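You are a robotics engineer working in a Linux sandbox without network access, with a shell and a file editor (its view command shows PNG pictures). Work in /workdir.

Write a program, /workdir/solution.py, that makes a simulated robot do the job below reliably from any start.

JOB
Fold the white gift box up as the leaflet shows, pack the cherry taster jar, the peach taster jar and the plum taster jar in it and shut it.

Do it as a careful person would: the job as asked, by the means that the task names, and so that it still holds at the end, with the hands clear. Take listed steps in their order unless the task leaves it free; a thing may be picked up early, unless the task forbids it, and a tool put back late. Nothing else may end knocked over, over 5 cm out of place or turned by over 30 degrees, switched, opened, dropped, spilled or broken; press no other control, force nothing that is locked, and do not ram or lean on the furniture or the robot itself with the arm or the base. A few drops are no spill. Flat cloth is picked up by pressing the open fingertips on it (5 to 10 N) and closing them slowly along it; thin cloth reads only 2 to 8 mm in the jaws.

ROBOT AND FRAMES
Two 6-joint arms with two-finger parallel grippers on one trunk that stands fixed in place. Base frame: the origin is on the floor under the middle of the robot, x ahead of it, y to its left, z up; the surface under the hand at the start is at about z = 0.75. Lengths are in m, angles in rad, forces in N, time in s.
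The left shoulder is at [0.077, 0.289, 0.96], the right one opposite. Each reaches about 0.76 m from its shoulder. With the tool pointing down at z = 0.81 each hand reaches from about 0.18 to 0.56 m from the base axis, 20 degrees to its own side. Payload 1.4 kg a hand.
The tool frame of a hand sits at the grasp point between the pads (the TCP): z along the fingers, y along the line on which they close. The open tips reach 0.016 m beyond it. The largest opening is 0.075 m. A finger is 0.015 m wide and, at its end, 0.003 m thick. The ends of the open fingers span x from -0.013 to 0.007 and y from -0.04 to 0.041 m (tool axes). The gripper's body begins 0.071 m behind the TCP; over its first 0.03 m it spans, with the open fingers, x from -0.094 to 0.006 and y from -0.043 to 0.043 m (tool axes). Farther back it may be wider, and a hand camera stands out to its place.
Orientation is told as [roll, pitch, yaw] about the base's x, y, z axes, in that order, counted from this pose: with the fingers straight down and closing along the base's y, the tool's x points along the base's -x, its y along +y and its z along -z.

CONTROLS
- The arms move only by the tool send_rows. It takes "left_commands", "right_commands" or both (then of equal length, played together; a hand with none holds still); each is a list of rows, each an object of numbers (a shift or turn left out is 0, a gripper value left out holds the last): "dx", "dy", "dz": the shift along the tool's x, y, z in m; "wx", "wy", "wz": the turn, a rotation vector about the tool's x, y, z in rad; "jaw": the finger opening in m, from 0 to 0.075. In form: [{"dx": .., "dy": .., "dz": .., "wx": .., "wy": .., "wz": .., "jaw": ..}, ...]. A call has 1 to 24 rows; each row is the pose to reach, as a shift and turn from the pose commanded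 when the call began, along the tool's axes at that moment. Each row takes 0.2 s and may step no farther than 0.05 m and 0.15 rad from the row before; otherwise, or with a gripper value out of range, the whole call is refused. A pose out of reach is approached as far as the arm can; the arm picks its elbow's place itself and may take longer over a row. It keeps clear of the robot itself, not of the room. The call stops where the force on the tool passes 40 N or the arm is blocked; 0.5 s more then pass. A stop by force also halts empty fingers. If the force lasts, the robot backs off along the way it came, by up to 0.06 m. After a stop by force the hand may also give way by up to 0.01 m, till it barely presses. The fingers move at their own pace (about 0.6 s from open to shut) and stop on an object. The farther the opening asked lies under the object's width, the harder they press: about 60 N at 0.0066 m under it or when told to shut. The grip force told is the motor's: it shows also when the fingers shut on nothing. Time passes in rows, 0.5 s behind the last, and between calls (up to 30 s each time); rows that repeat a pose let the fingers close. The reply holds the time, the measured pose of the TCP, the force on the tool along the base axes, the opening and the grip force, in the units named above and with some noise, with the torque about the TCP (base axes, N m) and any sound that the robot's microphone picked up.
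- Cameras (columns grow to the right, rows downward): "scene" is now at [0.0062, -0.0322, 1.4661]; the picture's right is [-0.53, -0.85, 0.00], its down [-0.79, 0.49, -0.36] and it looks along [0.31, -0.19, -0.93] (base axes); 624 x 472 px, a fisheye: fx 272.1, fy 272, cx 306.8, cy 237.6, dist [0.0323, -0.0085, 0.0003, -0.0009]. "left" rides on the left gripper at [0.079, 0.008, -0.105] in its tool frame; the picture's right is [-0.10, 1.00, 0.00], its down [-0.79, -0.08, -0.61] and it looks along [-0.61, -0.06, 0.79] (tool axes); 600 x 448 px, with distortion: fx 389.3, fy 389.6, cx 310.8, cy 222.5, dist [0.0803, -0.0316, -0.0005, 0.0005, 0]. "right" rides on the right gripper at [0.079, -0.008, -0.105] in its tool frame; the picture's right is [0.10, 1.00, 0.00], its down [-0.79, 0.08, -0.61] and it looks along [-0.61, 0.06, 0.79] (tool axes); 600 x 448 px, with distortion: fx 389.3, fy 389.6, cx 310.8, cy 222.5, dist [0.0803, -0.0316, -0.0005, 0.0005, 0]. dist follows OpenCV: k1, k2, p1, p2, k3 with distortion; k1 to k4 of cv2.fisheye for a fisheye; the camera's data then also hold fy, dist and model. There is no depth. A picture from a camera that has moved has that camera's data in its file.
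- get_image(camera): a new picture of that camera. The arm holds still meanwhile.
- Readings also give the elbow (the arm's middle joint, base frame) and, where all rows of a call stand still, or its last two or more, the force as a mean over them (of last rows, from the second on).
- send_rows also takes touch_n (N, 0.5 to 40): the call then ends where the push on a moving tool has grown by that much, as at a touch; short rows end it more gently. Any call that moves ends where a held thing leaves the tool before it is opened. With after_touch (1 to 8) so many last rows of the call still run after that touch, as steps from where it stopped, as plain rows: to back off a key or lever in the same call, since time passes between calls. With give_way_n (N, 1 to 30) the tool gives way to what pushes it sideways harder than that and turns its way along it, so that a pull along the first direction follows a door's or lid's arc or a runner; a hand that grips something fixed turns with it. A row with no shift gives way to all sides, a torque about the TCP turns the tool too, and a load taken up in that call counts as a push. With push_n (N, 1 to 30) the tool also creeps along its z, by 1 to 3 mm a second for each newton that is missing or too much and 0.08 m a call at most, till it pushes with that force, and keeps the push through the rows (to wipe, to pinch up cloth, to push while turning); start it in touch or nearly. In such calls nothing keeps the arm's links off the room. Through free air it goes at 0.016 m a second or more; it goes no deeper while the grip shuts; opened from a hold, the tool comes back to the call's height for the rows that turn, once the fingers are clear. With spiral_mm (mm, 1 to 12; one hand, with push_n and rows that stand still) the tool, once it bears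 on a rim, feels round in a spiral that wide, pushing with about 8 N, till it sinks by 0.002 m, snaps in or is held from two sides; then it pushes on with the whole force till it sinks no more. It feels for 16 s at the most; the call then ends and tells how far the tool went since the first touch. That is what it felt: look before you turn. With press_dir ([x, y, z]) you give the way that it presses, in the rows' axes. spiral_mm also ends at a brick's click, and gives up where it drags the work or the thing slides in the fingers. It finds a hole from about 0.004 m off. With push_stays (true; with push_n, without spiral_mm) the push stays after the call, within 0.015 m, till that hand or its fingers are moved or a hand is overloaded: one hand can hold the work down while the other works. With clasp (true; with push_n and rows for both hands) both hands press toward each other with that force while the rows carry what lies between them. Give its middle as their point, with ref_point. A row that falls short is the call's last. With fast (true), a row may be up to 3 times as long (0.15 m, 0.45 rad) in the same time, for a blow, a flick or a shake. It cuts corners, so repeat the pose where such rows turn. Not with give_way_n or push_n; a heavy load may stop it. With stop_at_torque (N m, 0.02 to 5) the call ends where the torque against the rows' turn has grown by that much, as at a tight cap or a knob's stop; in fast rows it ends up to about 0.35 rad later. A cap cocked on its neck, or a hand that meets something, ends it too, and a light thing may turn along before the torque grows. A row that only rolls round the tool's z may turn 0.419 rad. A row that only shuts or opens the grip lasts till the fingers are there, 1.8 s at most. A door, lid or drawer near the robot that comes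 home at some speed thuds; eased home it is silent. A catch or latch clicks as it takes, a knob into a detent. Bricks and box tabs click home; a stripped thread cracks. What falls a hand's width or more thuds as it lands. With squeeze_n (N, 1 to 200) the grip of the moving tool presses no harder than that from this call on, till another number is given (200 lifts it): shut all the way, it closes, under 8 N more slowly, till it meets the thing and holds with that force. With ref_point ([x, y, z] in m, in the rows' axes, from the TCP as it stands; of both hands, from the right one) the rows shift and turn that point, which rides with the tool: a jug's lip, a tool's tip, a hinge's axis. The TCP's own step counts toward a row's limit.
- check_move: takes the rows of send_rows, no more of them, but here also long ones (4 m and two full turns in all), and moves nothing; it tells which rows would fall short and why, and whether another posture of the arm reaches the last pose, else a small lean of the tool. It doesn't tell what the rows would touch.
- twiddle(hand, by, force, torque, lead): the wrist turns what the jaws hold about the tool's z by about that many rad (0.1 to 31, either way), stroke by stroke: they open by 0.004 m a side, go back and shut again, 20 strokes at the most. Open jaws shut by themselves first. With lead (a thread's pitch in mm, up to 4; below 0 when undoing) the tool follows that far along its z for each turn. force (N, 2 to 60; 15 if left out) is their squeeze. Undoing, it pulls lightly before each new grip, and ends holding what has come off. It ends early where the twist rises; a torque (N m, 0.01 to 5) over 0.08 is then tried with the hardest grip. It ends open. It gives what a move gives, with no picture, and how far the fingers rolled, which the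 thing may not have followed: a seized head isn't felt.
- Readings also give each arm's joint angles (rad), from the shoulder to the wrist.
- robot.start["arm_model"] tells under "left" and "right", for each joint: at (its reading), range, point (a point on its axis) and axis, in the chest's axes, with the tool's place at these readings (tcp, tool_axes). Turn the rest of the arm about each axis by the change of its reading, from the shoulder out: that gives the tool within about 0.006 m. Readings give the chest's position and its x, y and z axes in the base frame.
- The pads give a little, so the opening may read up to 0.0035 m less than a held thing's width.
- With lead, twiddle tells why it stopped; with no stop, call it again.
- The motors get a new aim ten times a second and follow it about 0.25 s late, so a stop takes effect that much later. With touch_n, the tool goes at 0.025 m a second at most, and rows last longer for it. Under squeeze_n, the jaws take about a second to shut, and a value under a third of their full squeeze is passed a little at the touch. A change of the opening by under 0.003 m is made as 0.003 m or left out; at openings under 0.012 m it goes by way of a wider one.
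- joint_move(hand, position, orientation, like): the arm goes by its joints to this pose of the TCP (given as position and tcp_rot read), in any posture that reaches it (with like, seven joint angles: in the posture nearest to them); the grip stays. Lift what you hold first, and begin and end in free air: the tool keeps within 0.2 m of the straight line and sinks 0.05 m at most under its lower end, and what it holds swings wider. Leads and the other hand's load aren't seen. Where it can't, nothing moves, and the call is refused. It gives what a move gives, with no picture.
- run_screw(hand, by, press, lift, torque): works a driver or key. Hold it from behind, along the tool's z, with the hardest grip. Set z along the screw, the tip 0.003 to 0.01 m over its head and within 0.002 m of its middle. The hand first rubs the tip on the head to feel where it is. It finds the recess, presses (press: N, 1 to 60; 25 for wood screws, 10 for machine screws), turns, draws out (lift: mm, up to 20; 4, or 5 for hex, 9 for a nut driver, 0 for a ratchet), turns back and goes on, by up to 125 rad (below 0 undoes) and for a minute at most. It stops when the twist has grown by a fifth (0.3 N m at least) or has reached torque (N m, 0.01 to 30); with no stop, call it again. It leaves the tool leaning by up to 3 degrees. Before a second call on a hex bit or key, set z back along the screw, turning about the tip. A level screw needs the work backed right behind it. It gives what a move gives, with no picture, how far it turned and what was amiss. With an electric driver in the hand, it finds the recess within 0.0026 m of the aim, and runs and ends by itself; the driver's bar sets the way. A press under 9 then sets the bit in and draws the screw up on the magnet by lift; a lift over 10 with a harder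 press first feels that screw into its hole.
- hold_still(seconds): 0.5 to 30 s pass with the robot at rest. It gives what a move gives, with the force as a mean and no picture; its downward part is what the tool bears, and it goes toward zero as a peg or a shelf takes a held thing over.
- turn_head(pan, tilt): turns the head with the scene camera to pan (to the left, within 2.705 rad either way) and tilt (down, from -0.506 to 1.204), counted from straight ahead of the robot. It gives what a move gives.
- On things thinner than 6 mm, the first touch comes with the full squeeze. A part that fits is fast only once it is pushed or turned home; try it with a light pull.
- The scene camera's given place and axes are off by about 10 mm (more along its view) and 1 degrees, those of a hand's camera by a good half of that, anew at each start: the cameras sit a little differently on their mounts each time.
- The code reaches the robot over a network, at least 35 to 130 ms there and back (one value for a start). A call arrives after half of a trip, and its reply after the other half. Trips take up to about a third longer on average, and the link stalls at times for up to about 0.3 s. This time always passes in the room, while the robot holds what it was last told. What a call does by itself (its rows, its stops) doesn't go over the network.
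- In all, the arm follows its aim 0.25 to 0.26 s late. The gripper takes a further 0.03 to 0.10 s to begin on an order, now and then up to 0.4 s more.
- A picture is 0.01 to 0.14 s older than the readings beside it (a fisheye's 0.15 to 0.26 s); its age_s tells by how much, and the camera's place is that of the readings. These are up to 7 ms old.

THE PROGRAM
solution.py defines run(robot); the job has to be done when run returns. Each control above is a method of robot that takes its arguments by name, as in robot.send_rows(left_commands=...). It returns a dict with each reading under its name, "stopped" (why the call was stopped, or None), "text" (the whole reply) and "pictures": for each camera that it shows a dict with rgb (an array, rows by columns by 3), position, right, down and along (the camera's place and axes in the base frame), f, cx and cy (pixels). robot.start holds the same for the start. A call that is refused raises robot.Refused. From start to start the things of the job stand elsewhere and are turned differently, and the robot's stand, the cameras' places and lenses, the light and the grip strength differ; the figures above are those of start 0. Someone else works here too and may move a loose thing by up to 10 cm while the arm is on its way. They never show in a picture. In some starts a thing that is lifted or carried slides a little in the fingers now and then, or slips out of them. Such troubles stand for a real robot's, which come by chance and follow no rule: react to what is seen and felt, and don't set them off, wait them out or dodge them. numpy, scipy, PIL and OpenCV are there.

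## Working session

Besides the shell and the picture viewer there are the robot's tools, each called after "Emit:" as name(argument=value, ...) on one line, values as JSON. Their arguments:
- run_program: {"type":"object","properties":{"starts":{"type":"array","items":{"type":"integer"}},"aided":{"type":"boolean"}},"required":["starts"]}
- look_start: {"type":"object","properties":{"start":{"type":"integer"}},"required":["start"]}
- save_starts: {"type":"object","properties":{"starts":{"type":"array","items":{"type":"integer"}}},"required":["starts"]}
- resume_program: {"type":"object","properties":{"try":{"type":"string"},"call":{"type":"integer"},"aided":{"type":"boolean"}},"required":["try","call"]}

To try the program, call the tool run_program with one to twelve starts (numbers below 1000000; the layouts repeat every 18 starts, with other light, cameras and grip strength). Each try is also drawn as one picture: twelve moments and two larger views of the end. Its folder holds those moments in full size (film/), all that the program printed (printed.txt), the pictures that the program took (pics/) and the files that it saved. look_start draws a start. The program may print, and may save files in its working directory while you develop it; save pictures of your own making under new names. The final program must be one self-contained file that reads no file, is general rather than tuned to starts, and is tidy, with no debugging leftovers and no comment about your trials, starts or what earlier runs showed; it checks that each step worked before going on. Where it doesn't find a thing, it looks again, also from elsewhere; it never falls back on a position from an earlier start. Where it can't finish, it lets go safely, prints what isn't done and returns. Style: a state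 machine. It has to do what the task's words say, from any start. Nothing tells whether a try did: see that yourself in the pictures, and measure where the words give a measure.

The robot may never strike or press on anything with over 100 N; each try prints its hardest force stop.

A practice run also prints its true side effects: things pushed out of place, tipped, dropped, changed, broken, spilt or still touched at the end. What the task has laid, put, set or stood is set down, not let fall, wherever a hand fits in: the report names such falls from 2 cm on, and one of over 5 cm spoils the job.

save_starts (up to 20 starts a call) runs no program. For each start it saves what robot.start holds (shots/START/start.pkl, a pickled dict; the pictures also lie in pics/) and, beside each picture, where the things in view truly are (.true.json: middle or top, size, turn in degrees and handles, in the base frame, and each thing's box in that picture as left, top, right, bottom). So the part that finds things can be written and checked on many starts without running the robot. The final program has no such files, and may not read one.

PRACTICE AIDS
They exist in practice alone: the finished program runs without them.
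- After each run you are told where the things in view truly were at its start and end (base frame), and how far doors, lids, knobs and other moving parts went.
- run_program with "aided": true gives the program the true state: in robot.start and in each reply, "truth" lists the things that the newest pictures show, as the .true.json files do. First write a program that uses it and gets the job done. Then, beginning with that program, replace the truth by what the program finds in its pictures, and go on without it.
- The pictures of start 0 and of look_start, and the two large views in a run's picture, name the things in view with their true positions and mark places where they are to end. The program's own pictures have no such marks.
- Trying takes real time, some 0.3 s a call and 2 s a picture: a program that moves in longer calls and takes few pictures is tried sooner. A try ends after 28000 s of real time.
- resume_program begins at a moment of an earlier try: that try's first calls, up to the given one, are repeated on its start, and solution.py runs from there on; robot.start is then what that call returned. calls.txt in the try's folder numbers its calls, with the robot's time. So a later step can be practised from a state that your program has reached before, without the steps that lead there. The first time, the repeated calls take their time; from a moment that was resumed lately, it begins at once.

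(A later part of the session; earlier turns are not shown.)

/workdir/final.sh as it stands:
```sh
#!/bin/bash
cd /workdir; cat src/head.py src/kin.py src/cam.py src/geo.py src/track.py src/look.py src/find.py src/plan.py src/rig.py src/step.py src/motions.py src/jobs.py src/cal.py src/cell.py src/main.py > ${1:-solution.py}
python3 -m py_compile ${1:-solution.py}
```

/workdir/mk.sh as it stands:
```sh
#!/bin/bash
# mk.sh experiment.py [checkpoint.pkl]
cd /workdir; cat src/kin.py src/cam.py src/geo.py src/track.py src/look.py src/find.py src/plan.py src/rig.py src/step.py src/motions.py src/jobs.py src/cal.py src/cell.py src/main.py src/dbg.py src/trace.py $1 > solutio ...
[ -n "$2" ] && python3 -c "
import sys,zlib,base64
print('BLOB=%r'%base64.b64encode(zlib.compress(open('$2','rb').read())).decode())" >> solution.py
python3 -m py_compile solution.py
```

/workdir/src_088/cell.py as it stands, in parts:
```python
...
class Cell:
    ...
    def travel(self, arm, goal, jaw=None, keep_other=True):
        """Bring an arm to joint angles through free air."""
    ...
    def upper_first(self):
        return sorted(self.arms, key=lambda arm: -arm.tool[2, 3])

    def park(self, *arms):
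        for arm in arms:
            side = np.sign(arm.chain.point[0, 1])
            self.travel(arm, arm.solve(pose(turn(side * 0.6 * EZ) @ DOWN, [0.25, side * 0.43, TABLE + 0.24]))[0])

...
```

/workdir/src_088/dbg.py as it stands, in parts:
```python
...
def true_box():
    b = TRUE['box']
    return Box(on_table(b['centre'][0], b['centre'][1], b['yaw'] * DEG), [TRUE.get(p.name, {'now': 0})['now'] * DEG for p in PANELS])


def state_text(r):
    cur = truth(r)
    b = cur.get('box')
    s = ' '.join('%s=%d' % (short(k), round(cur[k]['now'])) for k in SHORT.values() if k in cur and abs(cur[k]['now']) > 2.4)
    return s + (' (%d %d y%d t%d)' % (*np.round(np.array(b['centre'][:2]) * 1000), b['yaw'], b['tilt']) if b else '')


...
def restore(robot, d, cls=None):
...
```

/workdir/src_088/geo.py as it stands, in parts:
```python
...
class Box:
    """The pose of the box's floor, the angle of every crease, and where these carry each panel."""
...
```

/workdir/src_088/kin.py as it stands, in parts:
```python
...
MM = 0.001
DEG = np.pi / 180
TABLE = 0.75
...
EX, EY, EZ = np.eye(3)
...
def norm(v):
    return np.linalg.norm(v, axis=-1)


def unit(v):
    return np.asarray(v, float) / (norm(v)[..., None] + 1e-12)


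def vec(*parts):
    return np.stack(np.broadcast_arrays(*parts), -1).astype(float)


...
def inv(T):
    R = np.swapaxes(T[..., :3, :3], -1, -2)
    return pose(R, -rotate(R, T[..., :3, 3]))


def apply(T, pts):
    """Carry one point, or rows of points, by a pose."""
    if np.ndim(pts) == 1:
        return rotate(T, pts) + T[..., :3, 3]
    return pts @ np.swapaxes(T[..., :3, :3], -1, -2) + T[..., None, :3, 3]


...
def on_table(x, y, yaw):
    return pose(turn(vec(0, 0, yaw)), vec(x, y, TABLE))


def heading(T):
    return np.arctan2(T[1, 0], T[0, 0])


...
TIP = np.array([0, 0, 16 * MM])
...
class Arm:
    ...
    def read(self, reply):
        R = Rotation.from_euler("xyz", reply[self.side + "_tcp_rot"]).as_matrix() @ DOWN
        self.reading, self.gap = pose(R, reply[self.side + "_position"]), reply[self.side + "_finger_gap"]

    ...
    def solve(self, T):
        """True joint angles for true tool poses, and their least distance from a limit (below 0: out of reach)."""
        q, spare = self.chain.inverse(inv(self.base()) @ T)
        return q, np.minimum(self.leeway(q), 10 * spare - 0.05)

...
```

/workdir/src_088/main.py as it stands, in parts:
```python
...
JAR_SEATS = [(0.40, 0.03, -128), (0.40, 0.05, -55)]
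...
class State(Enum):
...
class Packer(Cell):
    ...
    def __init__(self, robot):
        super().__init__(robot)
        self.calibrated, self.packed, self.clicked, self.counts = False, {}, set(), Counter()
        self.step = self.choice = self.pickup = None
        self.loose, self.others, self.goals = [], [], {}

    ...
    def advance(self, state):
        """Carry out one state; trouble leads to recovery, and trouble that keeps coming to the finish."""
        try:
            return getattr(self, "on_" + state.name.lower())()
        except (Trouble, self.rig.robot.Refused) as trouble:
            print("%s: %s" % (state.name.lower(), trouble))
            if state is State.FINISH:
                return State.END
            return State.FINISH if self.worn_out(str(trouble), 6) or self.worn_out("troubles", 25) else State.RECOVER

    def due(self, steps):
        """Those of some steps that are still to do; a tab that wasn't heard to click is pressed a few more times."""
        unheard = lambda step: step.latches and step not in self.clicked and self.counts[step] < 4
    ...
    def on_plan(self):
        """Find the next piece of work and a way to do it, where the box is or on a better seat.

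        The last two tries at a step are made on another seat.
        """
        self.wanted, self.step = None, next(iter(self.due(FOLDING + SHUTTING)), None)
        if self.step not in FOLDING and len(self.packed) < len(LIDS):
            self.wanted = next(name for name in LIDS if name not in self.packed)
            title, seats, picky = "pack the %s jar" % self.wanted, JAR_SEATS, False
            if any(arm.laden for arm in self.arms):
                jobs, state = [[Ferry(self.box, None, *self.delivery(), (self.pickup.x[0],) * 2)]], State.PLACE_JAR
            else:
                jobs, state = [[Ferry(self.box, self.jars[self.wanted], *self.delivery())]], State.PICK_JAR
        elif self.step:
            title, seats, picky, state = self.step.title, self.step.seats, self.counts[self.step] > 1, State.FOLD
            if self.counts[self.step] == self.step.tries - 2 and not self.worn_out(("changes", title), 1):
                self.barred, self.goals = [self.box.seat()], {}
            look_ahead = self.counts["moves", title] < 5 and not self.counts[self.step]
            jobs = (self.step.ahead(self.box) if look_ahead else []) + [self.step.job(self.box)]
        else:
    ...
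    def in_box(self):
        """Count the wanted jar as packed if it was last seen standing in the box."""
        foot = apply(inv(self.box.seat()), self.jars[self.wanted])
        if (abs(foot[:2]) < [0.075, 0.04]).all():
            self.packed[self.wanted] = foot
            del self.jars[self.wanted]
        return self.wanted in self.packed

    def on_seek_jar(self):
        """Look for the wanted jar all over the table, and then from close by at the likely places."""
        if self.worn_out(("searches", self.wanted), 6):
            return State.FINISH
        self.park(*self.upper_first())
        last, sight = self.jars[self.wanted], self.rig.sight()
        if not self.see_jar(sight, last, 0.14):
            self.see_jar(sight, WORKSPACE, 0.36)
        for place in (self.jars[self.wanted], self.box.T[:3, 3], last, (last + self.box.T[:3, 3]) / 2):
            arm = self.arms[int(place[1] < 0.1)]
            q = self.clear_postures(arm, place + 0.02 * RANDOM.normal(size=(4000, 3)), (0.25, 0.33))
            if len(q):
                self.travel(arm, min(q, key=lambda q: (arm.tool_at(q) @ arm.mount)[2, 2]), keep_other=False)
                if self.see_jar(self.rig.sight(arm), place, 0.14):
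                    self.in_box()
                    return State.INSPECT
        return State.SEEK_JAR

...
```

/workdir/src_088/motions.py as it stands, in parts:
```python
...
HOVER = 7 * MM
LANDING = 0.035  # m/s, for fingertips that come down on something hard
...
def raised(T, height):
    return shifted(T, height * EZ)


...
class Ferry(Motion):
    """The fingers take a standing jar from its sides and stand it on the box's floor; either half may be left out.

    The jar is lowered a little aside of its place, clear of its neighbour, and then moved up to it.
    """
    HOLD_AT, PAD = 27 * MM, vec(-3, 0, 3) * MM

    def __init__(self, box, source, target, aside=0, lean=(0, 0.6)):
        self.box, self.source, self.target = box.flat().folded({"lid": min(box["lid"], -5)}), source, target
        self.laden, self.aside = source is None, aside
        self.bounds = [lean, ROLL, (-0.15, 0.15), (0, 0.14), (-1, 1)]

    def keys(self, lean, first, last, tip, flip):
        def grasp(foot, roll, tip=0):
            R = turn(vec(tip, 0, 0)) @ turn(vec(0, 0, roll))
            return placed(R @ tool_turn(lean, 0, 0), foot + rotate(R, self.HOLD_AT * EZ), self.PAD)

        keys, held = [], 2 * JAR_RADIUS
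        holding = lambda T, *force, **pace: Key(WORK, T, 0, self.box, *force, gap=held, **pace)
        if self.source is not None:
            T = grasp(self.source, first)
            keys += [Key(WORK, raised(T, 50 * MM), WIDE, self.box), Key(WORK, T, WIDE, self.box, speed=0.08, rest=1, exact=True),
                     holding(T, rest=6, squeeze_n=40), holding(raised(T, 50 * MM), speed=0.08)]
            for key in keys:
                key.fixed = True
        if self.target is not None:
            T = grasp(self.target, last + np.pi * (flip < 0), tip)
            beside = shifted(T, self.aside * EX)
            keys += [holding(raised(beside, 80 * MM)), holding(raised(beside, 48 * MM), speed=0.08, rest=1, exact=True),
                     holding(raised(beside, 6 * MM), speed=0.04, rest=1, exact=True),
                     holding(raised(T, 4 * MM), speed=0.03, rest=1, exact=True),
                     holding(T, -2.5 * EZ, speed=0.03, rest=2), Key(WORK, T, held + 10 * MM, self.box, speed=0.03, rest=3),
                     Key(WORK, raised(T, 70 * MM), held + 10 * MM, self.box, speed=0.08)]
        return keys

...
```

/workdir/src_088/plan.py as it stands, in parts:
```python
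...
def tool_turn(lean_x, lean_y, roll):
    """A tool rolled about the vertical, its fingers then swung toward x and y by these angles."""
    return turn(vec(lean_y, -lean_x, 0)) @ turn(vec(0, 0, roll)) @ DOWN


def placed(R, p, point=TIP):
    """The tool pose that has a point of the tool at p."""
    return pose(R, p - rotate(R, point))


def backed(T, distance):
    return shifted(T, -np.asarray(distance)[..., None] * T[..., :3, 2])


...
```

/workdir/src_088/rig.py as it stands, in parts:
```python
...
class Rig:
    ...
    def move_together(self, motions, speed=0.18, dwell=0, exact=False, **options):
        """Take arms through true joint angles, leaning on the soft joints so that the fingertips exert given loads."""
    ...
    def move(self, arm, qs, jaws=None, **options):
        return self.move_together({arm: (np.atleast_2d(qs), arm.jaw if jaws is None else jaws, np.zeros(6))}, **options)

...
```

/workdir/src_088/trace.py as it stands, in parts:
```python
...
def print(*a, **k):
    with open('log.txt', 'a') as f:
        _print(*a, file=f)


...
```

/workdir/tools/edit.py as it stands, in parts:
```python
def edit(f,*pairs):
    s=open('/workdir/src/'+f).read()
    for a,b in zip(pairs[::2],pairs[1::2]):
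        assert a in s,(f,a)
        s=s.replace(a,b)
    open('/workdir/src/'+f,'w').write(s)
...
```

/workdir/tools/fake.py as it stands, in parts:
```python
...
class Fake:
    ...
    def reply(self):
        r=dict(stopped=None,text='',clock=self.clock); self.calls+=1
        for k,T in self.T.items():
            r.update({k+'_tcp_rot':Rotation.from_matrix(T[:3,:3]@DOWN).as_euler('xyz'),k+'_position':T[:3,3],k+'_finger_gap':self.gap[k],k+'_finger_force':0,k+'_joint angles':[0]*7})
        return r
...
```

```bash
cd /workdir && for f in runs/*/log.txt; do awk -v f=$f '/-- /{st=$3} /left the tool/ && st ~ /JAR/ {print f, $0} /^(place|pick|seek)_jar/ {n++} /-- SEEK_JAR/{s++} /-- PLACE_JAR/{p++} END{if(p) print f, "place",p,"seek",s+0,"trouble",n+0}' $f; done | cut -c1-150 | awk '$3!=3 || $5>0 || $7>0' ; grep -l "PLACE_JAR" runs/*/log.txt | wc -l; grep -h "_jar" runs/*/printed.txt | sort | uniq -c; sed -n 100,112p src/plan.py; grep -n "def find_jar" -A32 src/find.py
```

```text
runs/074_start12/log.txt place 3 seek 6 trouble 0
runs/074_start4/log.txt place 2 seek 0 trouble 0
runs/074_start8/log.txt place 3 seek 1 trouble 0
runs/075_start27/log.txt place 5 seek 2 trouble 0
runs/075_start28/log.txt place 2 seek 4 trouble 0
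runs/080_start70/log.txt place 3 seek 1 trouble 0
runs/086_start147/log.txt 1111 TEXT n510 stopped in row 4 (right hand): the held thing left the tool; the commanded pose is now the measured one F [-0
runs/086_start147/log.txt place 3 seek 1 trouble 0
runs/088_start146/log.txt place 3 seek 1 trouble 0
runs/088_start148/log.txt place 3 seek 1 trouble 0
runs/088_start150/log.txt place 5 seek 1 trouble 6
runs/088_start156/log.txt place 5 seek 0 trouble 0
32
      1 2386 TROUBLE pick_jar: the left arm is held up
    """The rooms of an arm's postures among all that stands still."""
    centres = both_balls(arm, q, jaw)
    near = np.minimum(room_at(centres[0], box.local(), box.seat()), room_around(centres, things))
    trunk = (gap_among(centres[1, :, OUTER:], [TRUNK]) - RADII[OUTER:]) / (12 * MM)
    to_upper_arm = norm(centres[1, :, :len(HAND), None] - centres[1, :, None, -5:]).min(-1)
    shoulder = (to_upper_arm - RADII[:len(HAND)] - RADII[-1]) / (12 * MM)
    rooms = [near, room_between(standing(other), centres), trunk, shoulder]
    if arm.laden:
        jar = apply(arm.tool_at(q), LOAD[:3])
        gap = np.minimum(box.local().distance(columns(apply(inv(box.seat()), jar))), gap_among(jar, things))
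        rooms.append((gap[:, None] - LOAD[3]) / (8 * MM))
    return np.hstack(rooms)

90:def find_jar(sight, name, around, span):
91-    """How clearly the standing jar with this lid shows within a span of a place on its level, and where its foot is."""
92-    step = max(MM, span / 130)
93-    axis = np.arange(-span, span, step)
94-    grid = around + vec(axis[:, None], axis, JAR_HEIGHT)
95-    colour = np.log(sight.view.sample(grid, T=sight.T) + np.float32(8))
96-    reach = int(JAR_RADIUS / step)
97-    clear = cv2.erode(sight.view.sample(grid, 1 - sight.hidden, sight.T), np.ones((reach, reach)), borderValue=0) > 0.5
98-    patch = vec(*np.ogrid[-reach:reach + 1, -reach:reach + 1]) * step / MM
99-    mean = lambda mask: cv2.filter2D(colour, -1, mask / np.float32(mask.sum()))
100-    tints = {kind: unit(tint).astype(np.float32) for kind, tint in dict(LIDS, grey=(1, 1, 1)).items()}
101-    scores = dict.fromkeys(tints, np.float32(0))
102-    for yaw in np.arange(0, 180, 15) * DEG:
103-        along, across = np.moveaxis(patch @ turn(yaw * EZ)[:2, :2], -1, 0)
104-        label, lid = mean((abs(along) < 14.5) & (abs(across) < 6)), norm(patch) < 19
105-        darker = np.array([label - mean(lid & (s * across > 7) & (t * along > 0)) for s in (1, -1) for t in (1, -1)])
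106-        for kind, tint in tints.items():
107-            depth = darker @ tint
108-            off_tint = norm(darker - depth[..., None] * tint)
109-            scores[kind] = np.maximum(scores[kind], (depth - 2.5 * off_tint).mean(0) - 1.5 * depth.std(0))
110-    rival = cv2.dilate(np.max([scores[kind] for kind in tints if kind != name], 0), np.ones((reach, reach)))
111-    score = scores[name] * clear * (scores[name] > rival)
112-    i, j = np.unravel_index(score.argmax(), score.shape)
113-    return score[i, j], grid[i, j] - JAR_HEIGHT * EZ
```

```bash
cd /workdir && for r in "086 147" "088 146" "088 148" "088 156" "080 70"; do set -- $r; echo "== $r"; awk '/-- PICK_JAR/{on=1} /plan fold the right wing/{on=0} on' runs/$1_start$2/log.txt | grep -v "look\|-- PLAN\|plan \|INSPECT" | sed 's/|.*//' | cut -c1-130 | awk '/SEEK|TEXT|_jar:/{for(i=NR-8;i<NR;i++) if(i in L && !(i in P)){print L[i];P[i]=1}; print; P[NR]=1; k=3; next} k>0{print;P[NR]=1;k--;next} {L[NR]=$0}'; done; grep -c PLACE_JAR runs/088_start156/log.txt; grep -n "ALARM" runs/088_start156/log.txt | cut -c1-200
```

```text
== 086 147
1090    . r -46,-4,19 F 0,0,0 g52 ft1/0 
1091    . r -46,-4,89 F 0,0,0 g52 ft1/8 
1091 jar peach 0.91 [0.417 0.069 0.753] true [[0.421, 0.073, 0.772]]
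1091 -- PICK_JAR n502 plum
1099 jar plum 1.60 [ 0.379 -0.182  0.754] true [[0.383, -0.18, 0.773]]
1099 do Ferry r 0.17 -0.37 0.03 0.03 -0.06 0.40 0.03 -2.17
1105    . r 187,106,17 F 0,0,-1 g74 ft1/1 
1108    . r 187,106,17 F 0,0,-1 g41 ft1/1 
1111 TEXT n510 stopped in row 4 (right hand): the held thing left the tool; the commanded pose is now the measured one F [-0.1, 0.
1112    . r 188,105,64 F 0,0,0 g0 ft1/0 
1112 -- SEEK_JAR n511 plum
1115 jar plum 0.90 [ 0.376 -0.172  0.754] true [[0.383, -0.171, 0.773]]
1120 jar plum 1.47 [ 0.378 -0.172  0.754] true [[0.383, -0.171, 0.773]]
1129 -- PICK_JAR n521 plum
== 088 146
1157    . r -51,-4,22 F 0,0,1 g41 ft1/3 
1161    . r -46,-4,22 F 0,1,2 g41 ft1/1 
1162    . r -42,-5,16 F 0,1,0 g41 ft1/1 
1164    . r -47,-4,21 F 0,1,1 g52 ft1/3 
1166    . r -48,-4,90 F 1,1,2 g52 ft1/1 
1166 jar peach 0.76 [0.419 0.06  0.753] true [[0.435, 0.067, 0.772]]
1166 -- PICK_JAR n521 plum
1175 jar plum 0.00 [ 0.214 -0.444  0.75 ] true [[0.533, -0.189, 0.773]]
1175 -- SEEK_JAR n524 plum
1178 jar plum 0.00 [ 0.134 -0.524  0.75 ] true [[0.533, -0.189, 0.773]]
1178 jar plum 0.62 [ 0.511 -0.193  0.754] true [[0.533, -0.189, 0.773]]
1186 jar plum 1.26 [ 0.513 -0.194  0.754] true [[0.533, -0.189, 0.773]]
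== 088 148
1121    . r 0,-4,23 F 0,0,0 g41 ft2/0 
1122    . r 0,-4,22 F 0,0,0 g41 ft2/0 
1124    . r 3,-5,13 F 0,0,-1 g41 ft2/3 
1125    . r 1,-4,13 F 0,0,1 g52 ft2/1 
1127    . r 2,-4,81 F 0,0,3 g52 ft1/6 
1127 jar cherry 1.46 [0.396 0.027 0.753] true [[0.395, 0.033, 0.772]]
1127 -- PICK_JAR n485 peach
1136 jar peach 0.15 [ 0.432 -0.215  0.754] true [[0.434, -0.202, 0.773]]
1136 -- SEEK_JAR n488 peach
1140 jar peach 0.56 [ 0.437 -0.196  0.754] true [[0.438, -0.193, 0.773]]
1146 jar peach 0.87 [ 0.437 -0.198  0.754] true [[0.438, -0.193, 0.773]]
1158 -- PICK_JAR n498 peach
== 088 156
== 080 70
1309 do Ferry l 0.37 2.75 0.03 0.02 -0.50 0.38 0.11 0.95
1311    . l 47,-4,66 F 0,0,-1 g41 ft1/1 
1314    . l 46,-4,22 F 0,0,0 g41 ft1/1 
1318    . l 41,-6,21 F 0,0,1 g41 ft2/1 
1319    . l 41,-5,17 F 0,0,-2 g41 ft0/1 
1321    . l 41,-6,18 F 0,0,1 g52 ft0/0 
1323    . l 41,-5,87 F 0,0,1 g52 ft2/1 
1323 jar plum 0.00 [0.356 0.09  0.753] true [[0.413, 0.139, 0.772]]
1323 -- SEEK_JAR n556 plum
1330 jar plum 0.00 [ 0.266 -0.     0.753] true [[0.413, 0.139, 0.772]]
1330 jar plum 0.12 [ 0.499 -0.362  0.75 ] true [[0.413, 0.139, 0.772]]
1340 jar plum 0.00 [ 0.266 -0.     0.753] true [[0.413, 0.139, 0.772]]
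5
348:1120 ALARM (0.396 0.040 0.750 y-124 t0) | true F=90 B=90 lfe=90 lO=90 lT=83 lI=96 rT=82 rI=97 (401 40 y-124 t0)
355:1142 ALARM (0.396 0.040 0.750 y-124 t0) | true F=90 B=90 lfe=90 lbe=89 lO=90 lT=83 lI=96 rT=82 (401 40 y-124 t0)
```

```bash
cd /workdir && ls runs/088_start159 | grep -v "pkl"; cat runs/088_start159/printed.txt; grep -h "passed its limit" runs/*/log.txt | grep -o "limit at [0-9]* N" | sort | uniq -c; for f in runs/08[0-8]*/log.txt runs/07[4-6]*/log.txt; do awk -v f=$f '/ do /{d=$3} /passed its limit/{print f, $1, d, $7, $8}' $f; done; cat tools/draggap.py | head -30
```

```text
calls.txt
film
film.png
log.txt
pics
printed.txt
solution.py
END 1727 [] troubles 2 crashes 0
     28 limit at 40 N
runs/086_start153/log.txt 436 Drag+Drag 8 (right
runs/086_start153/log.txt reseat: Drag+Drag in row
runs/086_start155/log.txt 298 Drag+Drag 11 (right
runs/086_start155/log.txt reseat: Drag+Drag in row
runs/086_start155/log.txt 748 Press+Stroke 3 (right
runs/086_start155/log.txt fold: Press+Stroke in row
runs/088_start146/log.txt 260 Drag+Drag 7 (left
runs/088_start146/log.txt reseat: Drag+Drag in row
runs/088_start146/log.txt 474 Press+Sweep 22 (left
runs/088_start146/log.txt fold: Press+Sweep in row
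runs/088_start159/log.txt 224 Drag+Drag 9 (left
runs/088_start159/log.txt reseat: Drag+Drag in row
runs/088_start159/log.txt 324 Drag+Drag 11 (left
runs/088_start159/log.txt reseat: Drag+Drag in row
runs/074_start12/log.txt 170 Drag+Drag 6 (right
runs/074_start12/log.txt reseat: Drag+Drag in row
runs/074_start12/log.txt 415 Press+Sweep 24 (right
runs/074_start12/log.txt fold: Press+Sweep in row
runs/075_start27/log.txt 448 Drag+Drag 16 (right
runs/075_start27/log.txt reseat: Drag+Drag in row
runs/075_start28/log.txt 466 Press+Pry 3 (left
runs/075_start28/log.txt fold: Press+Pry in row
runs/076_start25/log.txt 240 Drag+Drag 8 (left
runs/076_start25/log.txt reseat: Drag+Drag in row
runs/076_start25/log.txt 409 Press+Sweep 24 (right
runs/076_start25/log.txt fold: Press+Sweep in row
runs/076_start32/log.txt 284 Drag+Drag 10 (left
runs/076_start32/log.txt reseat: Drag+Drag in row
exec(open('/workdir/tools/common.py').read())
import re
def gaps(c,arms,js):
    out=[]
    for k in (0,1):
        A,B=[both_balls(a,j[None],0.)[k,0] for a,j in zip(arms,js)]
        g=norm(A[:,None]-B)-RADII[:,None]-RADII; i,j=np.unravel_index(g.argmin(),g.shape)
        out.append('%d(%d,%d)'%(1000*g.min(),i-len(HAND),j-len(HAND)))
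    return out
for f in sorted(glob.glob('/workdir/runs/%s*/log.txt'%sys.argv[1])):
    L=open(f).read().split('\n'); d=os.path.dirname(f); c=cell_from(numbered(d+'/cp*.pkl')[0]); res=[]
    for n,l in enumerate(L):
        if 'do Drag' in l:
            w=l.split(); x=np.array([float(v) for v in w[4:]]); arms=c.arms if w[3]=='l' else c.arms[::-1]; seat=on_table(*x[-3:])
            rest=[]
            for m in L[n+1:]:
                if '--' in m: break
                rest.append(m)
            rest='\n'.join(rest); e=re.findall(r'\((\d+) (-?\d+) y(-?\d+) t',rest)[-1]; end=on_table(float(e[0])/1000,float(e[1])/1000,float(e[2])*DEG)
            g=[]
            for S,o in ((seat,2),(end,5)):
                js=[a.solve(placed(seat[:3,:3]@tool_turn(*p[o:o+3]),apply(S,vec(p[0],p[1],0.005))))[0] for a,p in zip(arms,(x[:8],x[8:16]))]
                g.append(gaps(c,arms,js)[0])
            tag=''.join(t for t,s in (('STOP','40 N'),('MEET','would meet'),('LEANT','leant'),('BLOCK','blocked')) if s in rest)
            res.append('%s:%s>%s%s'%(w[0],g[0],g[1],tag))
    print(d[-3:],' '.join(res))
```

```bash
cd /workdir && cat > tools/dragslip.py <<'E'
exec(open('/workdir/tools/common.py').read())
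import re
for f in sorted(sum([glob.glob('/workdir/runs/%s*/log.txt'%a) for a in sys.argv[1:]],[])):
    L=open(f).read().split('\n'); d=os.path.dirname(f); res=[]
    for n,l in enumerate(L):
        if 'do Drag' in l:
            w=l.split(); x=np.array([float(v) for v in w[4:]])
            rest=[]
            for m in L[n+1:]:
                if '--' in m: break
                rest.append(m)
            notes=[m for m in rest if '   . ' in m]
            st=[np.array(e,float) for e in re.findall(r'\((\d+) (-?\d+) y(-?\d+) t','\n'.join(notes))]
            tips=[np.array(m.split()[3].split(','),float) for m in notes]
            F=[m.split()[5] for m in notes]
            if len(st)<2: continue
            S0,S1=[on_table(s[0]/1000,s[1]/1000,s[2]*DEG) for s in (st[0],st[1])]
            D=inv(S0)@S1
            moved=apply(D,np.r_[tips[0][:2],0]/1000)[:2]*1000
            tag='STOP' if '40 N' in '\n'.join(rest) else ''
            res.append('%s%d/%d%s'%(notes[0].split()[2],norm(moved-tips[1][:2]),norm(tips[1][:2]-tips[0][:2]),tag))
    print(d[-12:],' '.join(res))
E
python3 tools/dragslip.py 086 088 076 080; grep -n "def move_jobs" -A22 src/jobs.py
```

```text
/076_start23 r76/211 r26/67 l79/144 l22/88 l102/218 r42/118 r18/115 l79/171
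/076_start25 l2/2STOP r20/137 l4/19
/076_start31 
/076_start32 r69/184 l101/171 r14/77 r2/9STOP l35/188
/080_start67 l222/319 r38/87 l113/210 l43/101 l38/156
/080_start69 r37/183 l165/223 l132/190 l62/112 r59/130 l6/40
/080_start70 l54/140 l56/137 l20/90 r31/135
/080_start71 l32/215 l7/48 l23/134 r7/41 l15/91
086_start147 l63/132 l117/146 l46/118
086_start152 r47/89 r60/131 l4/9 r16/135
086_start153 l139/285 r80/140 l29/55 l14/29 l5/50 l1/1STOP l5/15 r10/61
086_start154 l48/79 r50/86 l31/84 l16/54 l10/12 l11/17
086_start155 l43/152 r33/76 r2/90STOP r1/5 r9/38
086_start157 l111/174 r36/91 r20/93 l22/127
086_start158 r34/98 l16/101 r10/56
086_start160 r72/186 l62/217 l50/161 r156/179 r138/208 r59/135
088_start144 r26/83 r19/77
088_start145 l68/190 l9/37 r7/26
088_start146 r78/134 l91/163 l62/83STOP l43/128 r26/183
088_start148 l55/126 r25/76 l15/51 l14/31
088_start149 l26/70 r66/150 l21/50 r32/132
088_start150 l33/101
088_start151 l105/245 r41/127
088_start156 r10/57 l24/98 l21/53
088_start159 r29/106 r1/17STOP l105/160 r9/30 r3/25STOP l20/103 r47/114
088_start161 l31/124 l22/92 r89/147 l7/49 r25/173
61:def move_jobs(box, stops):
62-    """Ways to take the box through some seats: a flat one is dragged, a limp one lifted, a stiff one slid."""
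63-    flat = box.flat()
64-    if box["back"] < 35:
65-        return [(Drag(box, stops), Drag(box, stops))]
66-    if min(box["outer", 1], box["outer", -1]) > 80:
67-        states = [flat.at(stop) for stop in stops]
68-        return [pinch_front(box, states, [0.5] * len(stops)), pinch_side(box, 1, states), pinch_side(box, -1, states)]
69-    states = [flat.at(raised(stop, 28 * MM)) for stop in stops]
70-    if box["front"] < 60:
71-        states = [(state, 0 * EZ, None, 0) for state in states] + [(flat.at(stops[-1]), -EZ, None, 0)]
72-        return [(Pinch(box, LID_PARTS, (-110, 110), (150, 250), (-np.pi, 0), states),)]
73-    states += [flat.at(stops[-1]).folded({"front": a}) for a in (90, 86)]
74-    return [pinch_front(box, states, [0] * len(stops) + [1.5, 1.5])]
75-
76-
77-def tilt_job(box, side):
78-    """Take the front wall and tip the box onto a side flap, so that the table folds the flap up."""
79-    outer = ("outer", side)
80-    angles = list(np.linspace(box[outer], 62, 4)[1:]) + [30]
81-    states = [box.folded({outer: a, "front": 86}).flat(outer) for a in angles]
82-    states += [box.folded({outer: 30, "front": a}).flat() for a in (90, 86)]
83-    return pinch_front(box, states, [3.5, 4, 4.5, 1, 1, 1], sorted((side * 25, side * 72)))
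```

```bash
cd /workdir && cat > /tmp/e.py <<'E'
exec(open('/workdir/tools/edit.py').read())
edit('motions.py','''    The jar is lowered a little aside of its place, clear of its neighbour, and then moved up to it.
    """
    HOLD_AT, PAD = 27 * MM, vec(-3, 0, 3) * MM
''','''    The jar is lowered a little aside of its place, clear of its neighbour, and then moved up to it. It may have slid down
    in the fingers, so the hand's place isn't checked on the last stretch, where the floor may stop it.
    """
    HOLD_AT, SLIDE, PAD = 27 * MM, 18 * MM, vec(-3, 0, 3) * MM
''','''            keys += [holding(raised(beside, 80 * MM)), holding(raised(beside, 48 * MM), speed=0.08, rest=1, exact=True),
                     holding(raised(beside, 6 * MM), speed=0.04, rest=1, exact=True),
                     holding(raised(T, 4 * MM), speed=0.03, rest=1, exact=True),
                     holding(T, -2.5 * EZ, speed=0.03, rest=2), Key''','''            keys += [holding(raised(beside, 86 * MM)), holding(raised(beside, 58 * MM), speed=0.08, rest=1, exact=True),
                     holding(raised(beside, self.SLIDE), speed=0.04, rest=1, exact=True),
                     holding(raised(T, self.SLIDE), speed=0.03, rest=1, exact=True),
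                     holding(T, -3.5 * EZ, speed=0.025, rest=2), Key''')
edit('main.py','''        self.calibrated, self.packed, self.clicked, self.counts = False, {}, set(), Counter()
''','''        self.calibrated = self.missing = False
        self.packed, self.clicked, self.counts = {}, set(), Counter()
''','''            title, seats, picky = "pack the %s jar" % self.wanted, JAR_SEATS, False
''','''            title, seats, picky = "pack the %s jar" % self.wanted, JAR_SEATS, False
            if self.missing:
                return State.SEEK_JAR
''','''            return State.FINISH
        self.park(*self.upper_first())
        last, sight''','''            return State.FINISH
        self.missing = True
        self.park(*self.upper_first())
        last, sight''','''                    self.in_box()
                    return State.INSPECT
''','''                    self.missing = False
                    self.in_box()
                    return State.INSPECT
''')
E
python3 /tmp/e.py; cat exp/e50.py; grep -n "def restore" -A28 src/dbg.py; grep -n "def checkpoint" -A14 src/dbg.py; grep -n "if r is not State.FINISH" src/trace.py; ls runs/088_start150/cp4[5-9]*
```

```text
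def run(robot):
    c = restore(robot, BLOB, Traced)
    c.STOP = lambda c: c.box["front"] > 14 and not c.loose or c.counts[FOLDING[0]] >= 3 and not c.loose
    c.run(State.PLAN)
81:def restore(robot, d, cls=None):
82-    if isinstance(d, str):
83-        d = pickle.loads(zlib.decompress(base64.b64decode(d)))
84-    c = (cls or Packer)(Counted(robot, d['start'], d['n']))
85-    for a, v in zip(c.arms, d['arms']):
86-        a.error, a.aim, a.jaw, a.reading, a.gap = v
87-    for a in c.arms: a.lens.size, a.lens.rgb = np.array([600, 448]), np.zeros((448, 600, 3), np.uint8)
88-    c.rig.scene_error, c.box, c.table = d['scene'], Box(*d['box']), d['table']
89-    c.tray, c.leaflet = [Slab(*seat[:2, 3], heading(seat), *(2 * half), *rest) for seat, half, *rest in d['things'][:2]]
90-    c.leaflet.back[0] -= 0.42 * c.leaflet.back[2]
91-    c.jars, c.packed, c.calibrated = d.get('jars', {}), d.get('packed', {}), True
92-    if c.jars: c.tray.top = TRAY[2]
93-    c.rig.reply = robot.start
94-    TRUE.update(d['true'])
95-    c.more = d['more']
96-    c.clicked = {s for s in FOLDING if s.title in c.more.get('clicked', ()) or ('clicked' not in c.more and s.latches and not s.due(c.box))}
97-    for p, v in zip(c.palettes.values(), d.get('palettes', ())): p.counts = np.frombuffer(zlib.decompress(v), np.float32).reshape(p.counts.shape).copy()
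98-    return c
99-
100-
101-def explain(ch, limit=0.8):
102-    if not VERBOSE: return print('  %s cost %.0f room %.2f at %.2f %.2f %d' % (ch.arms[0].side[0], ch.cost, ch.room, *ch.x[-3:-1], ch.x[-1] / DEG))
103-    job, arms = ch.job, ch.arms
104-    x = ch.x[None]; seats = on_table(*x[:, -3:].T); keys = job.keys(x)
105-    flaws = job.rooms(arms, x)[1]
106-    out = ['%s cost %.1f room %.2f flaws %.1f seat %.1f' % (arms[0].side[0], ch.cost, ch.room, (flaws ** 2).sum(), cost_of(job.cell.seat_lack(seats))[0])]
107-    centres, now = [], {}
108-    for h, (arm, ks) in enumerate(zip(arms, keys)):
109-        q, give, room = job.reach(arm, seats, ks)
72:def checkpoint(c, **more):
73-    start = {k: v for k, v in c.rig.robot.start.items() if k in ('arm_model', 'chest axes', 'chest position') or k.startswith(('left_', 'right_'))}
74-    start['pictures'] = {k: dict(v, rgb=np.zeros(v['rgb'].shape[:2]+(0,), np.uint8)) for k, v in c.rig.robot.start['pictures'].items()}
75-    d = dict(start=start, n=c.rig.robot.n, arms=[(a.error, a.aim, a.jaw, a.reading, a.gap) for a in c.arms], scene=c.rig.scene_error, box=(c.box.T, c.box.angles),
76-             things=[(s.seat, s.half, s.top, s.radius) for s in c.things], table=c.table, jars=c.jars, true=dict(TRUE), more=more, packed=getattr(c, 'packed', {}),
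77-             palettes=[zlib.compress(p.counts.tobytes()) for p in c.palettes.values()])
78-    pickle.dump(d, open('cp%d.pkl' % d['n'], 'wb'))
79-
80-
81-def restore(robot, d, cls=None):
82-    if isinstance(d, str):
83-        d = pickle.loads(zlib.decompress(base64.b64decode(d)))
84-    c = (cls or Packer)(Counted(robot, d['start'], d['n']))
85-    for a, v in zip(c.arms, d['arms']):
86-        a.error, a.aim, a.jaw, a.reading, a.gap = v
82:        if r is not State.FINISH:
runs/088_start150/cp453.pkl
runs/088_start150/cp467.pkl
runs/088_start150/cp470.pkl
runs/088_start150/cp472.pkl
runs/088_start150/cp480.pkl
```

```bash
cd /workdir && sed -i 's/        if r is not State.FINISH:/        if r not in (State.FINISH, State.SEEK_JAR):/' src/trace.py && cat > exp/e51.py <<'E'
def run(robot):
    import types
    c = restore(robot, BLOB, Traced)
    c.arms[1].laden, c.pickup = True, types.SimpleNamespace(x=[0.27])
    c.STOP = lambda c: len(c.packed) == 3
    c.run(State.PLAN)
E
./mk.sh exp/e51.py runs/088_start150/cp480.pkl
```

```text
(no output)
```

Emit:
resume_program(try="088_start150", call=480, aided=true)

```text
start 150: the program ran to its end; ended at 1142 s after 34 calls; force stops 0; side effects: none; picture: runs/089_start150/film.png
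truly, at the start (base frame, m): white gift box middle [0.406, 0.162, 0.751], turned -138.0 degrees; cherry taster jar middle [0.336, -0.274, 0.773], turned -104.0 degrees; white gift box inside top [0.408, 0.159, 0.753], turned -138.0 degrees; peach taster jar middle [0.414, -0.293, 0.773], turned -104.0 degrees; plum taster jar middle [0.491, -0.312, 0.773], turned -104.0 degrees; white gift box right wall top middle [0.288, 0.056, 0.751], turned to -0.0 degrees (shut 90.0, open 0.0); white gift box right inner wall middle [0.264, 0.034, 0.751], turned to -0.0 degrees (shut 90.0, open 0.0); white gift box right outer wall middle [0.314, 0.079, 0.751], turned to -0.0 degrees (shut 90.0, open 0.0); white gift box right front ear middle [0.268, 0.146, 0.751], turned to -0.0 degrees (shut 90.0, open 0.0); white gift box right back ear middle [0.376, 0.027, 0.751], turned to 0.0 degrees (shut 90.0, open 0.0); taster jar tray middle [0.414, -0.293, 0.755], turned -104.0 degrees; white gift box front wall middle [0.351, 0.223, 0.751], turned to 0.0 degrees (shut 90.0, open 0.0); white gift box right lid wing middle [0.437, -0.029, 0.751], turned to 0.0 degrees (shut 90.0, open 0.0); white gift box back wall middle [0.461, 0.101, 0.751], turned to -0.0 degrees (shut 90.0, open 0.0); white gift box lid middle [0.515, 0.041, 0.751], turned to -0.0 degrees (shut 90.0, open 0.0); white gift box left front ear middle [0.435, 0.297, 0.751], turned to -0.0 degrees (shut 90.0, open 0.0)
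truly, at the end (base frame, m): white gift box middle [0.405, 0.02, 0.751], turned -125.0 degrees; cherry taster jar middle [0.4, 0.02, 0.772], turned 7.0 degrees; white gift box inside top [0.409, 0.017, 0.753], turned -125.0 degrees; peach taster jar middle [0.426, 0.055, 0.772], turned 33.0 degrees; plum taster jar middle [0.375, -0.017, 0.772], turned 39.0 degrees; white gift box right wall top middle [0.354, -0.054, 0.813], turned to 82.0 degrees (shut 90.0, open 0.0); white gift box lid middle [0.448, -0.01, 0.862], turned to -1.0 degrees (shut 90.0, open 0.0); white gift box right inner wall middle [0.356, -0.051, 0.784], turned to 97.3 degrees (shut 90.0, open 0.0); white gift box right lid wing middle [0.389, -0.096, 0.863], turned to -0.4 degrees (shut 90.0, open 0.0); white gift box right outer wall middle [0.352, -0.057, 0.782], turned to 89.6 degrees (shut 90.0, open 0.0); white gift box right front ear middle [0.33, -0.038, 0.78], turned to 89.5 degrees (shut 90.0, open 0.0); white gift box right back ear middle [0.377, -0.071, 0.781], turned to 89.5 degrees (shut 90.0, open 0.0); white gift box front wall middle [0.363, 0.049, 0.782], turned to 90.3 degrees (shut 90.0, open 0.0); white gift box back wall middle [0.448, -0.01, 0.782], turned to 90.0 degrees (shut 90.0, open 0.0); white gift box tuck flap middle [0.45, -0.011, 0.939], turned to -0.9 degrees (shut 90.0, open 0.0); white gift box left wall top middle [0.457, 0.094, 0.813], turned to 84.2 degrees (shut 90.0, open 0.0)
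truly, parts that move: white gift box right wall top turns from 90 (shut) to 0 (open) degrees: -0 at the start, -0 to 99.1 on the way, 82 at the end; white gift box right inner wall turns from 90 (shut) to 0 (open) degrees: -0 at the start, -0.1 to 110.8 on the way, 97.3 at the end; white gift box right outer wall turns from 90 (shut) to 0 (open) degrees: -0 at the start, -0 to 90.4 on the way, 89.6 at the end; white gift box right front ear turns from 90 (shut) to 0 (open) degrees: -0 at the start, -50.3 to 160.6 on the way, 89.5 at the end; white gift box right back ear turns from 90 (shut) to 0 (open) degrees: 0 at the start, -20.5 to 150.3 on the way, 89.5 at the end; white gift box front wall turns from 90 (shut) to 0 (open) degrees: 0 at the start, -0.2 to 152.9 on the way, 90.3 at the end; white gift box right lid wing turns from 90 (shut) to 0 (open) degrees: 0 at the start, -0.4 to 0.1 on the way, -0.4 at the end; white gift box back wall turns from 90 (shut) to 0 (open) degrees: -0 at the start, -0 to 145.3 on the way, 90 at the end
END 1141 ['fold the right wing', 'fold the left wing'] troubles 0 crashes 0
```

```bash
cd /workdir; sed 's/|.*//' runs/089_start150/log.txt | cut -c1-120 | head -60; diff -rq src src_088
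```

```text
1083 -- PLAN n480 
1083 plan peach: r cost 4 room 0.73 cpu 0 
1083 -- PLACE_JAR n480 peach
1089 do Ferry r 0.27 -3.08 0.04 0.01 -0.29 0.40 0.03 -2.18
1092    . r -49,-5,75 F -1,0,-2 g42 ft0/1 
1094    . r -49,-4,35 F -1,0,-2 g42 ft0/1 
1098    . r -46,-5,39 F 0,0,0 g41 ft0/11 
1100    . r -43,-4,27 F -1,0,-6 g41 ft1/5 
1102    . r -46,-3,26 F -1,0,-2 g52 ft0/2 
1104    . r -47,-3,87 F 0,0,0 g52 ft0/7 
1104 jar peach 0.89 [0.423 0.063 0.753] true [[0.426, 0.055, 0.772]]
1104 -- PLAN n494 
1104 plan plum: r cost 6 room 0.74 cpu 0 
1104 -- PICK_JAR n494 plum
1113 jar plum 1.35 [ 0.488 -0.305  0.754] true [[0.491, -0.312, 0.773]]
1113 do Ferry r 0.17 -1.48 0.04 0.02 -0.81 0.40 0.03 -2.18
1117    . r 221,260,18 F 0,0,-2 g75 ft1/1 
1121    . r 221,260,16 F 0,0,-2 g41 ft1/1 
1122    . r 223,257,58 F 0,0,1 g41 ft0/4 
1122 -- PLAN n502 
1122 plan plum: r cost 4 room 0.74 cpu 0 
1122 -- PLACE_JAR n502 plum
1129 do Ferry r 0.17 -3.35 0.04 0.02 -0.20 0.40 0.03 -2.18
1131    . r 52,-3,76 F 0,0,-2 g41 ft1/1 
1133    . r 51,-5,35 F 0,0,-1 g41 ft0/2 
1135    . r 45,-4,35 F 0,0,0 g41 ft0/3 
1138    . r 49,-5,15 F 0,0,-3 g41 ft0/2 
1139    . r 45,-4,17 F 0,0,-1 g52 ft0/1 
1141    . r 45,-4,83 F 0,0,1 g52 ft0/2 
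1141 jar plum 1.10 [ 0.371 -0.008  0.753] true [[0.375, -0.017, 0.772]]
Not done: fold the right wing; fold the left wing; fold the tuck; crease the tuck; crease the right wing; crease the lef
1141 END ['fold the right wing', 'fold the left wing', 'fold the tuck', 'crease the tuck', 'crease the right wing', 'cre
Files src/main.py and src_088/main.py differ
Files src/motions.py and src_088/motions.py differ
Files src/trace.py and src_088/trace.py differ
```

```bash
cd /workdir && sed -n 1,70p src/dbg.py | grep -n "def " ; grep -n "def tool_turn" -A8 src/*.py; grep -n "def placed" -A6 src/*.py; cat > exp/e52.py <<'E'
def run(robot):
    c = restore(robot, BLOB, Traced)
    arm = c.arms[0]
    c.park(c.arms[1])
    def tb():
        state_text(c.rig.reply); return true_box().T
    sign = 1
    variants = [(0, 0, 0, 8, .07), (0, 0, 0, 14, .07), (0, 0, 0, 4, .07), (0, 0, 0, 2, .07), (0, 0, 0, 8, .025), (0, 0, 0, 8, .15), (0.03, 0, 0, 8, .07),
                (0, 0.3, 0, 8, .07), (0, 0, 0.3, 8, .07), (0, 0, -0.3, 8, .07), (0.03, 0, 0.3, 8, .07), (0.03, 0, -0.3, 8, .07), (0, 0, 0.1, 8, .07), (0, 0, 0.1, 8, .07), (0, 0, 0, 8, .07), (0.03, 0, 0, 3, .07)]
    for jaw, lx, ly, N, v in variants:
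        B = tb(); p = apply(B, vec(0, 0.07, 0)); p[2] = TABLE + HOVER
        R = tool_turn(lx, ly, 0.0)
        d = vec(0, 0.07 * sign, 0); sign = -sign
        T0, T1 = placed(R, p), placed(R, p + d)
        qs = arm.solve(np.array([backed(T0, 0.04), T0, T1, backed(T1, 0.04)]))[0]
        c.travel(arm, qs[0], jaw)
        L = lambda f: np.r_[f, 0, 0, 0][None]
        c.rig.move_together({arm: (qs[1:2], jaw, L(-N * EZ))}, speed=LANDING, rest=1)
        a, B0, f0 = apply(arm.tool, TIP), tb(), c.rig.reply['left_ft_force']
        c.rig.move_together({arm: (qs[2:3], jaw, L(2 * unit(d) - N * EZ))}, speed=v, rest=1)
        b, B1, f1, st = apply(arm.tool, TIP), tb(), c.rig.reply['left_ft_force'], c.rig.reply['stopped']
        moved = apply(B1 @ inv(B0), a) - a
        print('jaw %.2f lean %.1f %.1f N %d v %.3f: finger %d box %d  z %d %d F' % (jaw, lx, ly, N, v, 1000 * norm((b - a)[:2]), 1000 * norm(moved[:2]), 1000 * (a[2] - TABLE), 1000 * (b[2] - TABLE)), f0, f1, st or '')
        c.rig.move(arm, qs[2:], jaw)
        c.box = Box(on_table(*B1[:2, 3], heading(B1)))
E
./mk.sh exp/e52.py runs/088_start159/cp71.pkl
```

```text
11:def short(name):
17:def truth(r):
27:def true_box():
32:def state_text(r):
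39:def box_text(box):
44:def note(rig, tag, arm=None, B=None):
59:    def __init__(self, robot, start=None, n=0):
62:    def __getattr__(self, name):
64:        def call(**k):
src/plan.py:190:def tool_turn(lean_x, lean_y, roll):
src/plan.py-191-    """A tool rolled about the vertical, its fingers then swung toward x and y by these angles."""
src/plan.py-192-    return turn(vec(lean_y, -lean_x, 0)) @ turn(vec(0, 0, roll)) @ DOWN
src/plan.py-193-
src/plan.py-194-
src/plan.py-195-def placed(R, p, point=TIP):
src/plan.py-196-    """The tool pose that has a point of the tool at p."""
src/plan.py-197-    return pose(R, p - rotate(R, point))
src/plan.py-198-
src/plan.py:195:def placed(R, p, point=TIP):
src/plan.py-196-    """The tool pose that has a point of the tool at p."""
src/plan.py-197-    return pose(R, p - rotate(R, point))
src/plan.py-198-
src/plan.py-199-
src/plan.py-200-def backed(T, distance):
src/plan.py-201-    return shifted(T, -np.asarray(distance)[..., None] * T[..., :3, 2])
```

Emit:
resume_program(try="088_start159", call=71, aided=true)

```text
start 159: the program crashed; ended at 268 s after 38 calls; force stops 0; side effects: none; picture: runs/090_start159/film.png
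truly, at the start (base frame, m): white gift box middle [0.421, 0.098, 0.751], turned -106.0 degrees; cherry taster jar middle [0.325, -0.253, 0.773], turned -69.0 degrees; white gift box inside top [0.425, 0.097, 0.753], turned -106.0 degrees; peach taster jar middle [0.4, -0.225, 0.773], turned -69.0 degrees; plum taster jar middle [0.475, -0.196, 0.773], turned -69.0 degrees; white gift box front wall middle [0.342, 0.121, 0.751], turned to 0.0 degrees (shut 90.0, open 0.0); white gift box right front ear middle [0.312, 0.013, 0.751], turned to -0.0 degrees (shut 90.0, open 0.0); taster jar tray middle [0.4, -0.225, 0.755], turned -69.0 degrees; white gift box right outer wall middle [0.386, -0.021, 0.751], turned to -0.0 degrees (shut 90.0, open 0.0); white gift box right wall top middle [0.376, -0.053, 0.751], turned to -0.0 degrees (shut 90.0, open 0.0); white gift box left front ear middle [0.375, 0.229, 0.751], turned to -0.0 degrees (shut 90.0, open 0.0); white gift box right inner wall middle [0.367, -0.085, 0.751], turned to -0.0 degrees (shut 90.0, open 0.0); white gift box back wall middle [0.5, 0.075, 0.751], turned to -0.0 degrees (shut 90.0, open 0.0); white gift box right back ear middle [0.466, -0.033, 0.751], turned to 0.0 degrees (shut 90.0, open 0.0); white gift box left outer wall middle [0.456, 0.217, 0.751], turned to -0.0 degrees (shut 90.0, open 0.0); white gift box left wall top middle [0.465, 0.25, 0.751], turned to -0.0 degrees (shut 90.0, open 0.0)
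truly, at the end (base frame, m): white gift box middle [0.44, 0.148, 0.751], turned -66.0 degrees; cherry taster jar middle [0.325, -0.253, 0.773], turned -69.0 degrees; white gift box inside top [0.444, 0.15, 0.753], turned -66.0 degrees; peach taster jar middle [0.4, -0.225, 0.773], turned -69.0 degrees; plum taster jar middle [0.475, -0.196, 0.773], turned -69.0 degrees; white gift box back wall middle [0.515, 0.182, 0.752], turned to 0.0 degrees (shut 90.0, open 0.0); white gift box lid middle [0.589, 0.215, 0.752], turned to -0.0 degrees (shut 90.0, open 0.0); white gift box right back ear middle [0.56, 0.078, 0.752], turned to 0.1 degrees (shut 90.0, open 0.0); white gift box left back ear middle [0.468, 0.284, 0.752], turned to 0.1 degrees (shut 90.0, open 0.0); white gift box right outer wall middle [0.491, 0.035, 0.752], turned to 0.0 degrees (shut 90.0, open 0.0); white gift box front wall middle [0.366, 0.115, 0.752], turned to 0.0 degrees (shut 90.0, open 0.0); white gift box left outer wall middle [0.389, 0.261, 0.752], turned to 0.0 degrees (shut 90.0, open 0.0); white gift box right lid wing middle [0.631, 0.119, 0.752], turned to 0.1 degrees (shut 90.0, open 0.0); white gift box left lid wing middle [0.546, 0.31, 0.752], turned to 0.1 degrees (shut 90.0, open 0.0); white gift box right wall top middle [0.505, 0.004, 0.752], turned to -0.0 degrees (shut 90.0, open 0.0); white gift box right front ear middle [0.413, 0.012, 0.752], turned to 0.0 degrees (shut 90.0, open 0.0)
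truly, parts that move: white gift box front wall turns from 90 (shut) to 0 (open) degrees: 0 at the start, 0 to 0 on the way, 0 at the end; white gift box right front ear turns from 90 (shut) to 0 (open) degrees: -0 at the start, -0 to -0 on the way, 0 at the end; white gift box right outer wall turns from 90 (shut) to 0 (open) degrees: -0 at the start, -0 to -0 on the way, 0 at the end; white gift box right wall top turns from 90 (shut) to 0 (open) degrees: -0 at the start, -0 to -0 on the way, -0 at the end; white gift box left front ear turns from 90 (shut) to 0 (open) degrees: -0 at the start, -0 to -0 on the way, 0 at the end; white gift box right inner wall turns from 90 (shut) to 0 (open) degrees: -0 at the start, -0 to -0 on the way, 0 at the end; white gift box back wall turns from 90 (shut) to 0 (open) degrees: -0 at the start, -0 to -0 on the way, 0 at the end; white gift box right back ear turns from 90 (shut) to 0 (open) degrees: 0 at the start, 0 to 0.1 on the way, 0.1 at the end
Traceback (most recent call last):
  File "solution.py", line 2913, in run
    c.travel(arm, qs[0], jaw)
    ~~~~~~~~^^^^^^^^^^^^^^^^^
  File "solution.py", line 2098, in travel
    raise Trouble("the %s arm is held up" % arm.side)
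<run_path>.Trouble: the left arm is held up
```

```bash
cd /workdir; cat runs/090_start159/log.txt | cut -c1-150
```

```text
jaw 0.00 lean 0.0 0.0 N 8 v 0.070: finger 58 box 42  z 0 1 F [-11.3, 5.0, 5.6] [2.5, -3.2, 5.9] 
jaw 0.00 lean 0.0 0.0 N 14 v 0.070: finger 44 box 35  z 0 0 F [2.3, -0.6, 12.8] [-8.2, 9.9, 13.1] 
jaw 0.00 lean 0.0 0.0 N 4 v 0.070: finger 72 box 39  z 1 1 F [-7.9, 3.5, 3.7] [2.9, -2.4, 2.7] 
jaw 0.00 lean 0.0 0.0 N 2 v 0.070: finger 81 box 0  z 4 2 F [-1.0, 0.3, -0.2] [8.5, -4.1, -0.9] 
jaw 0.00 lean 0.0 0.0 N 8 v 0.025: finger 61 box 50  z 1 1 F [4.5, -2.1, 7.0] [2.1, -3.1, 5.5] 
jaw 0.00 lean 0.0 0.0 N 8 v 0.150: finger 62 box 36  z 1 0 F [5.7, 0.0, 7.3] [-8.6, 6.0, 6.5] 
jaw 0.03 lean 0.0 0.0 N 8 v 0.070: finger 61 box 44  z 1 1 F [-1.1, -0.4, 6.5] [4.0, -3.9, 6.9] 
jaw 0.00 lean 0.3 0.0 N 8 v 0.070: finger 62 box 43  z 2 2 F [-7.3, 0.6, 8.7] [-0.8, 3.8, 7.3] 
```

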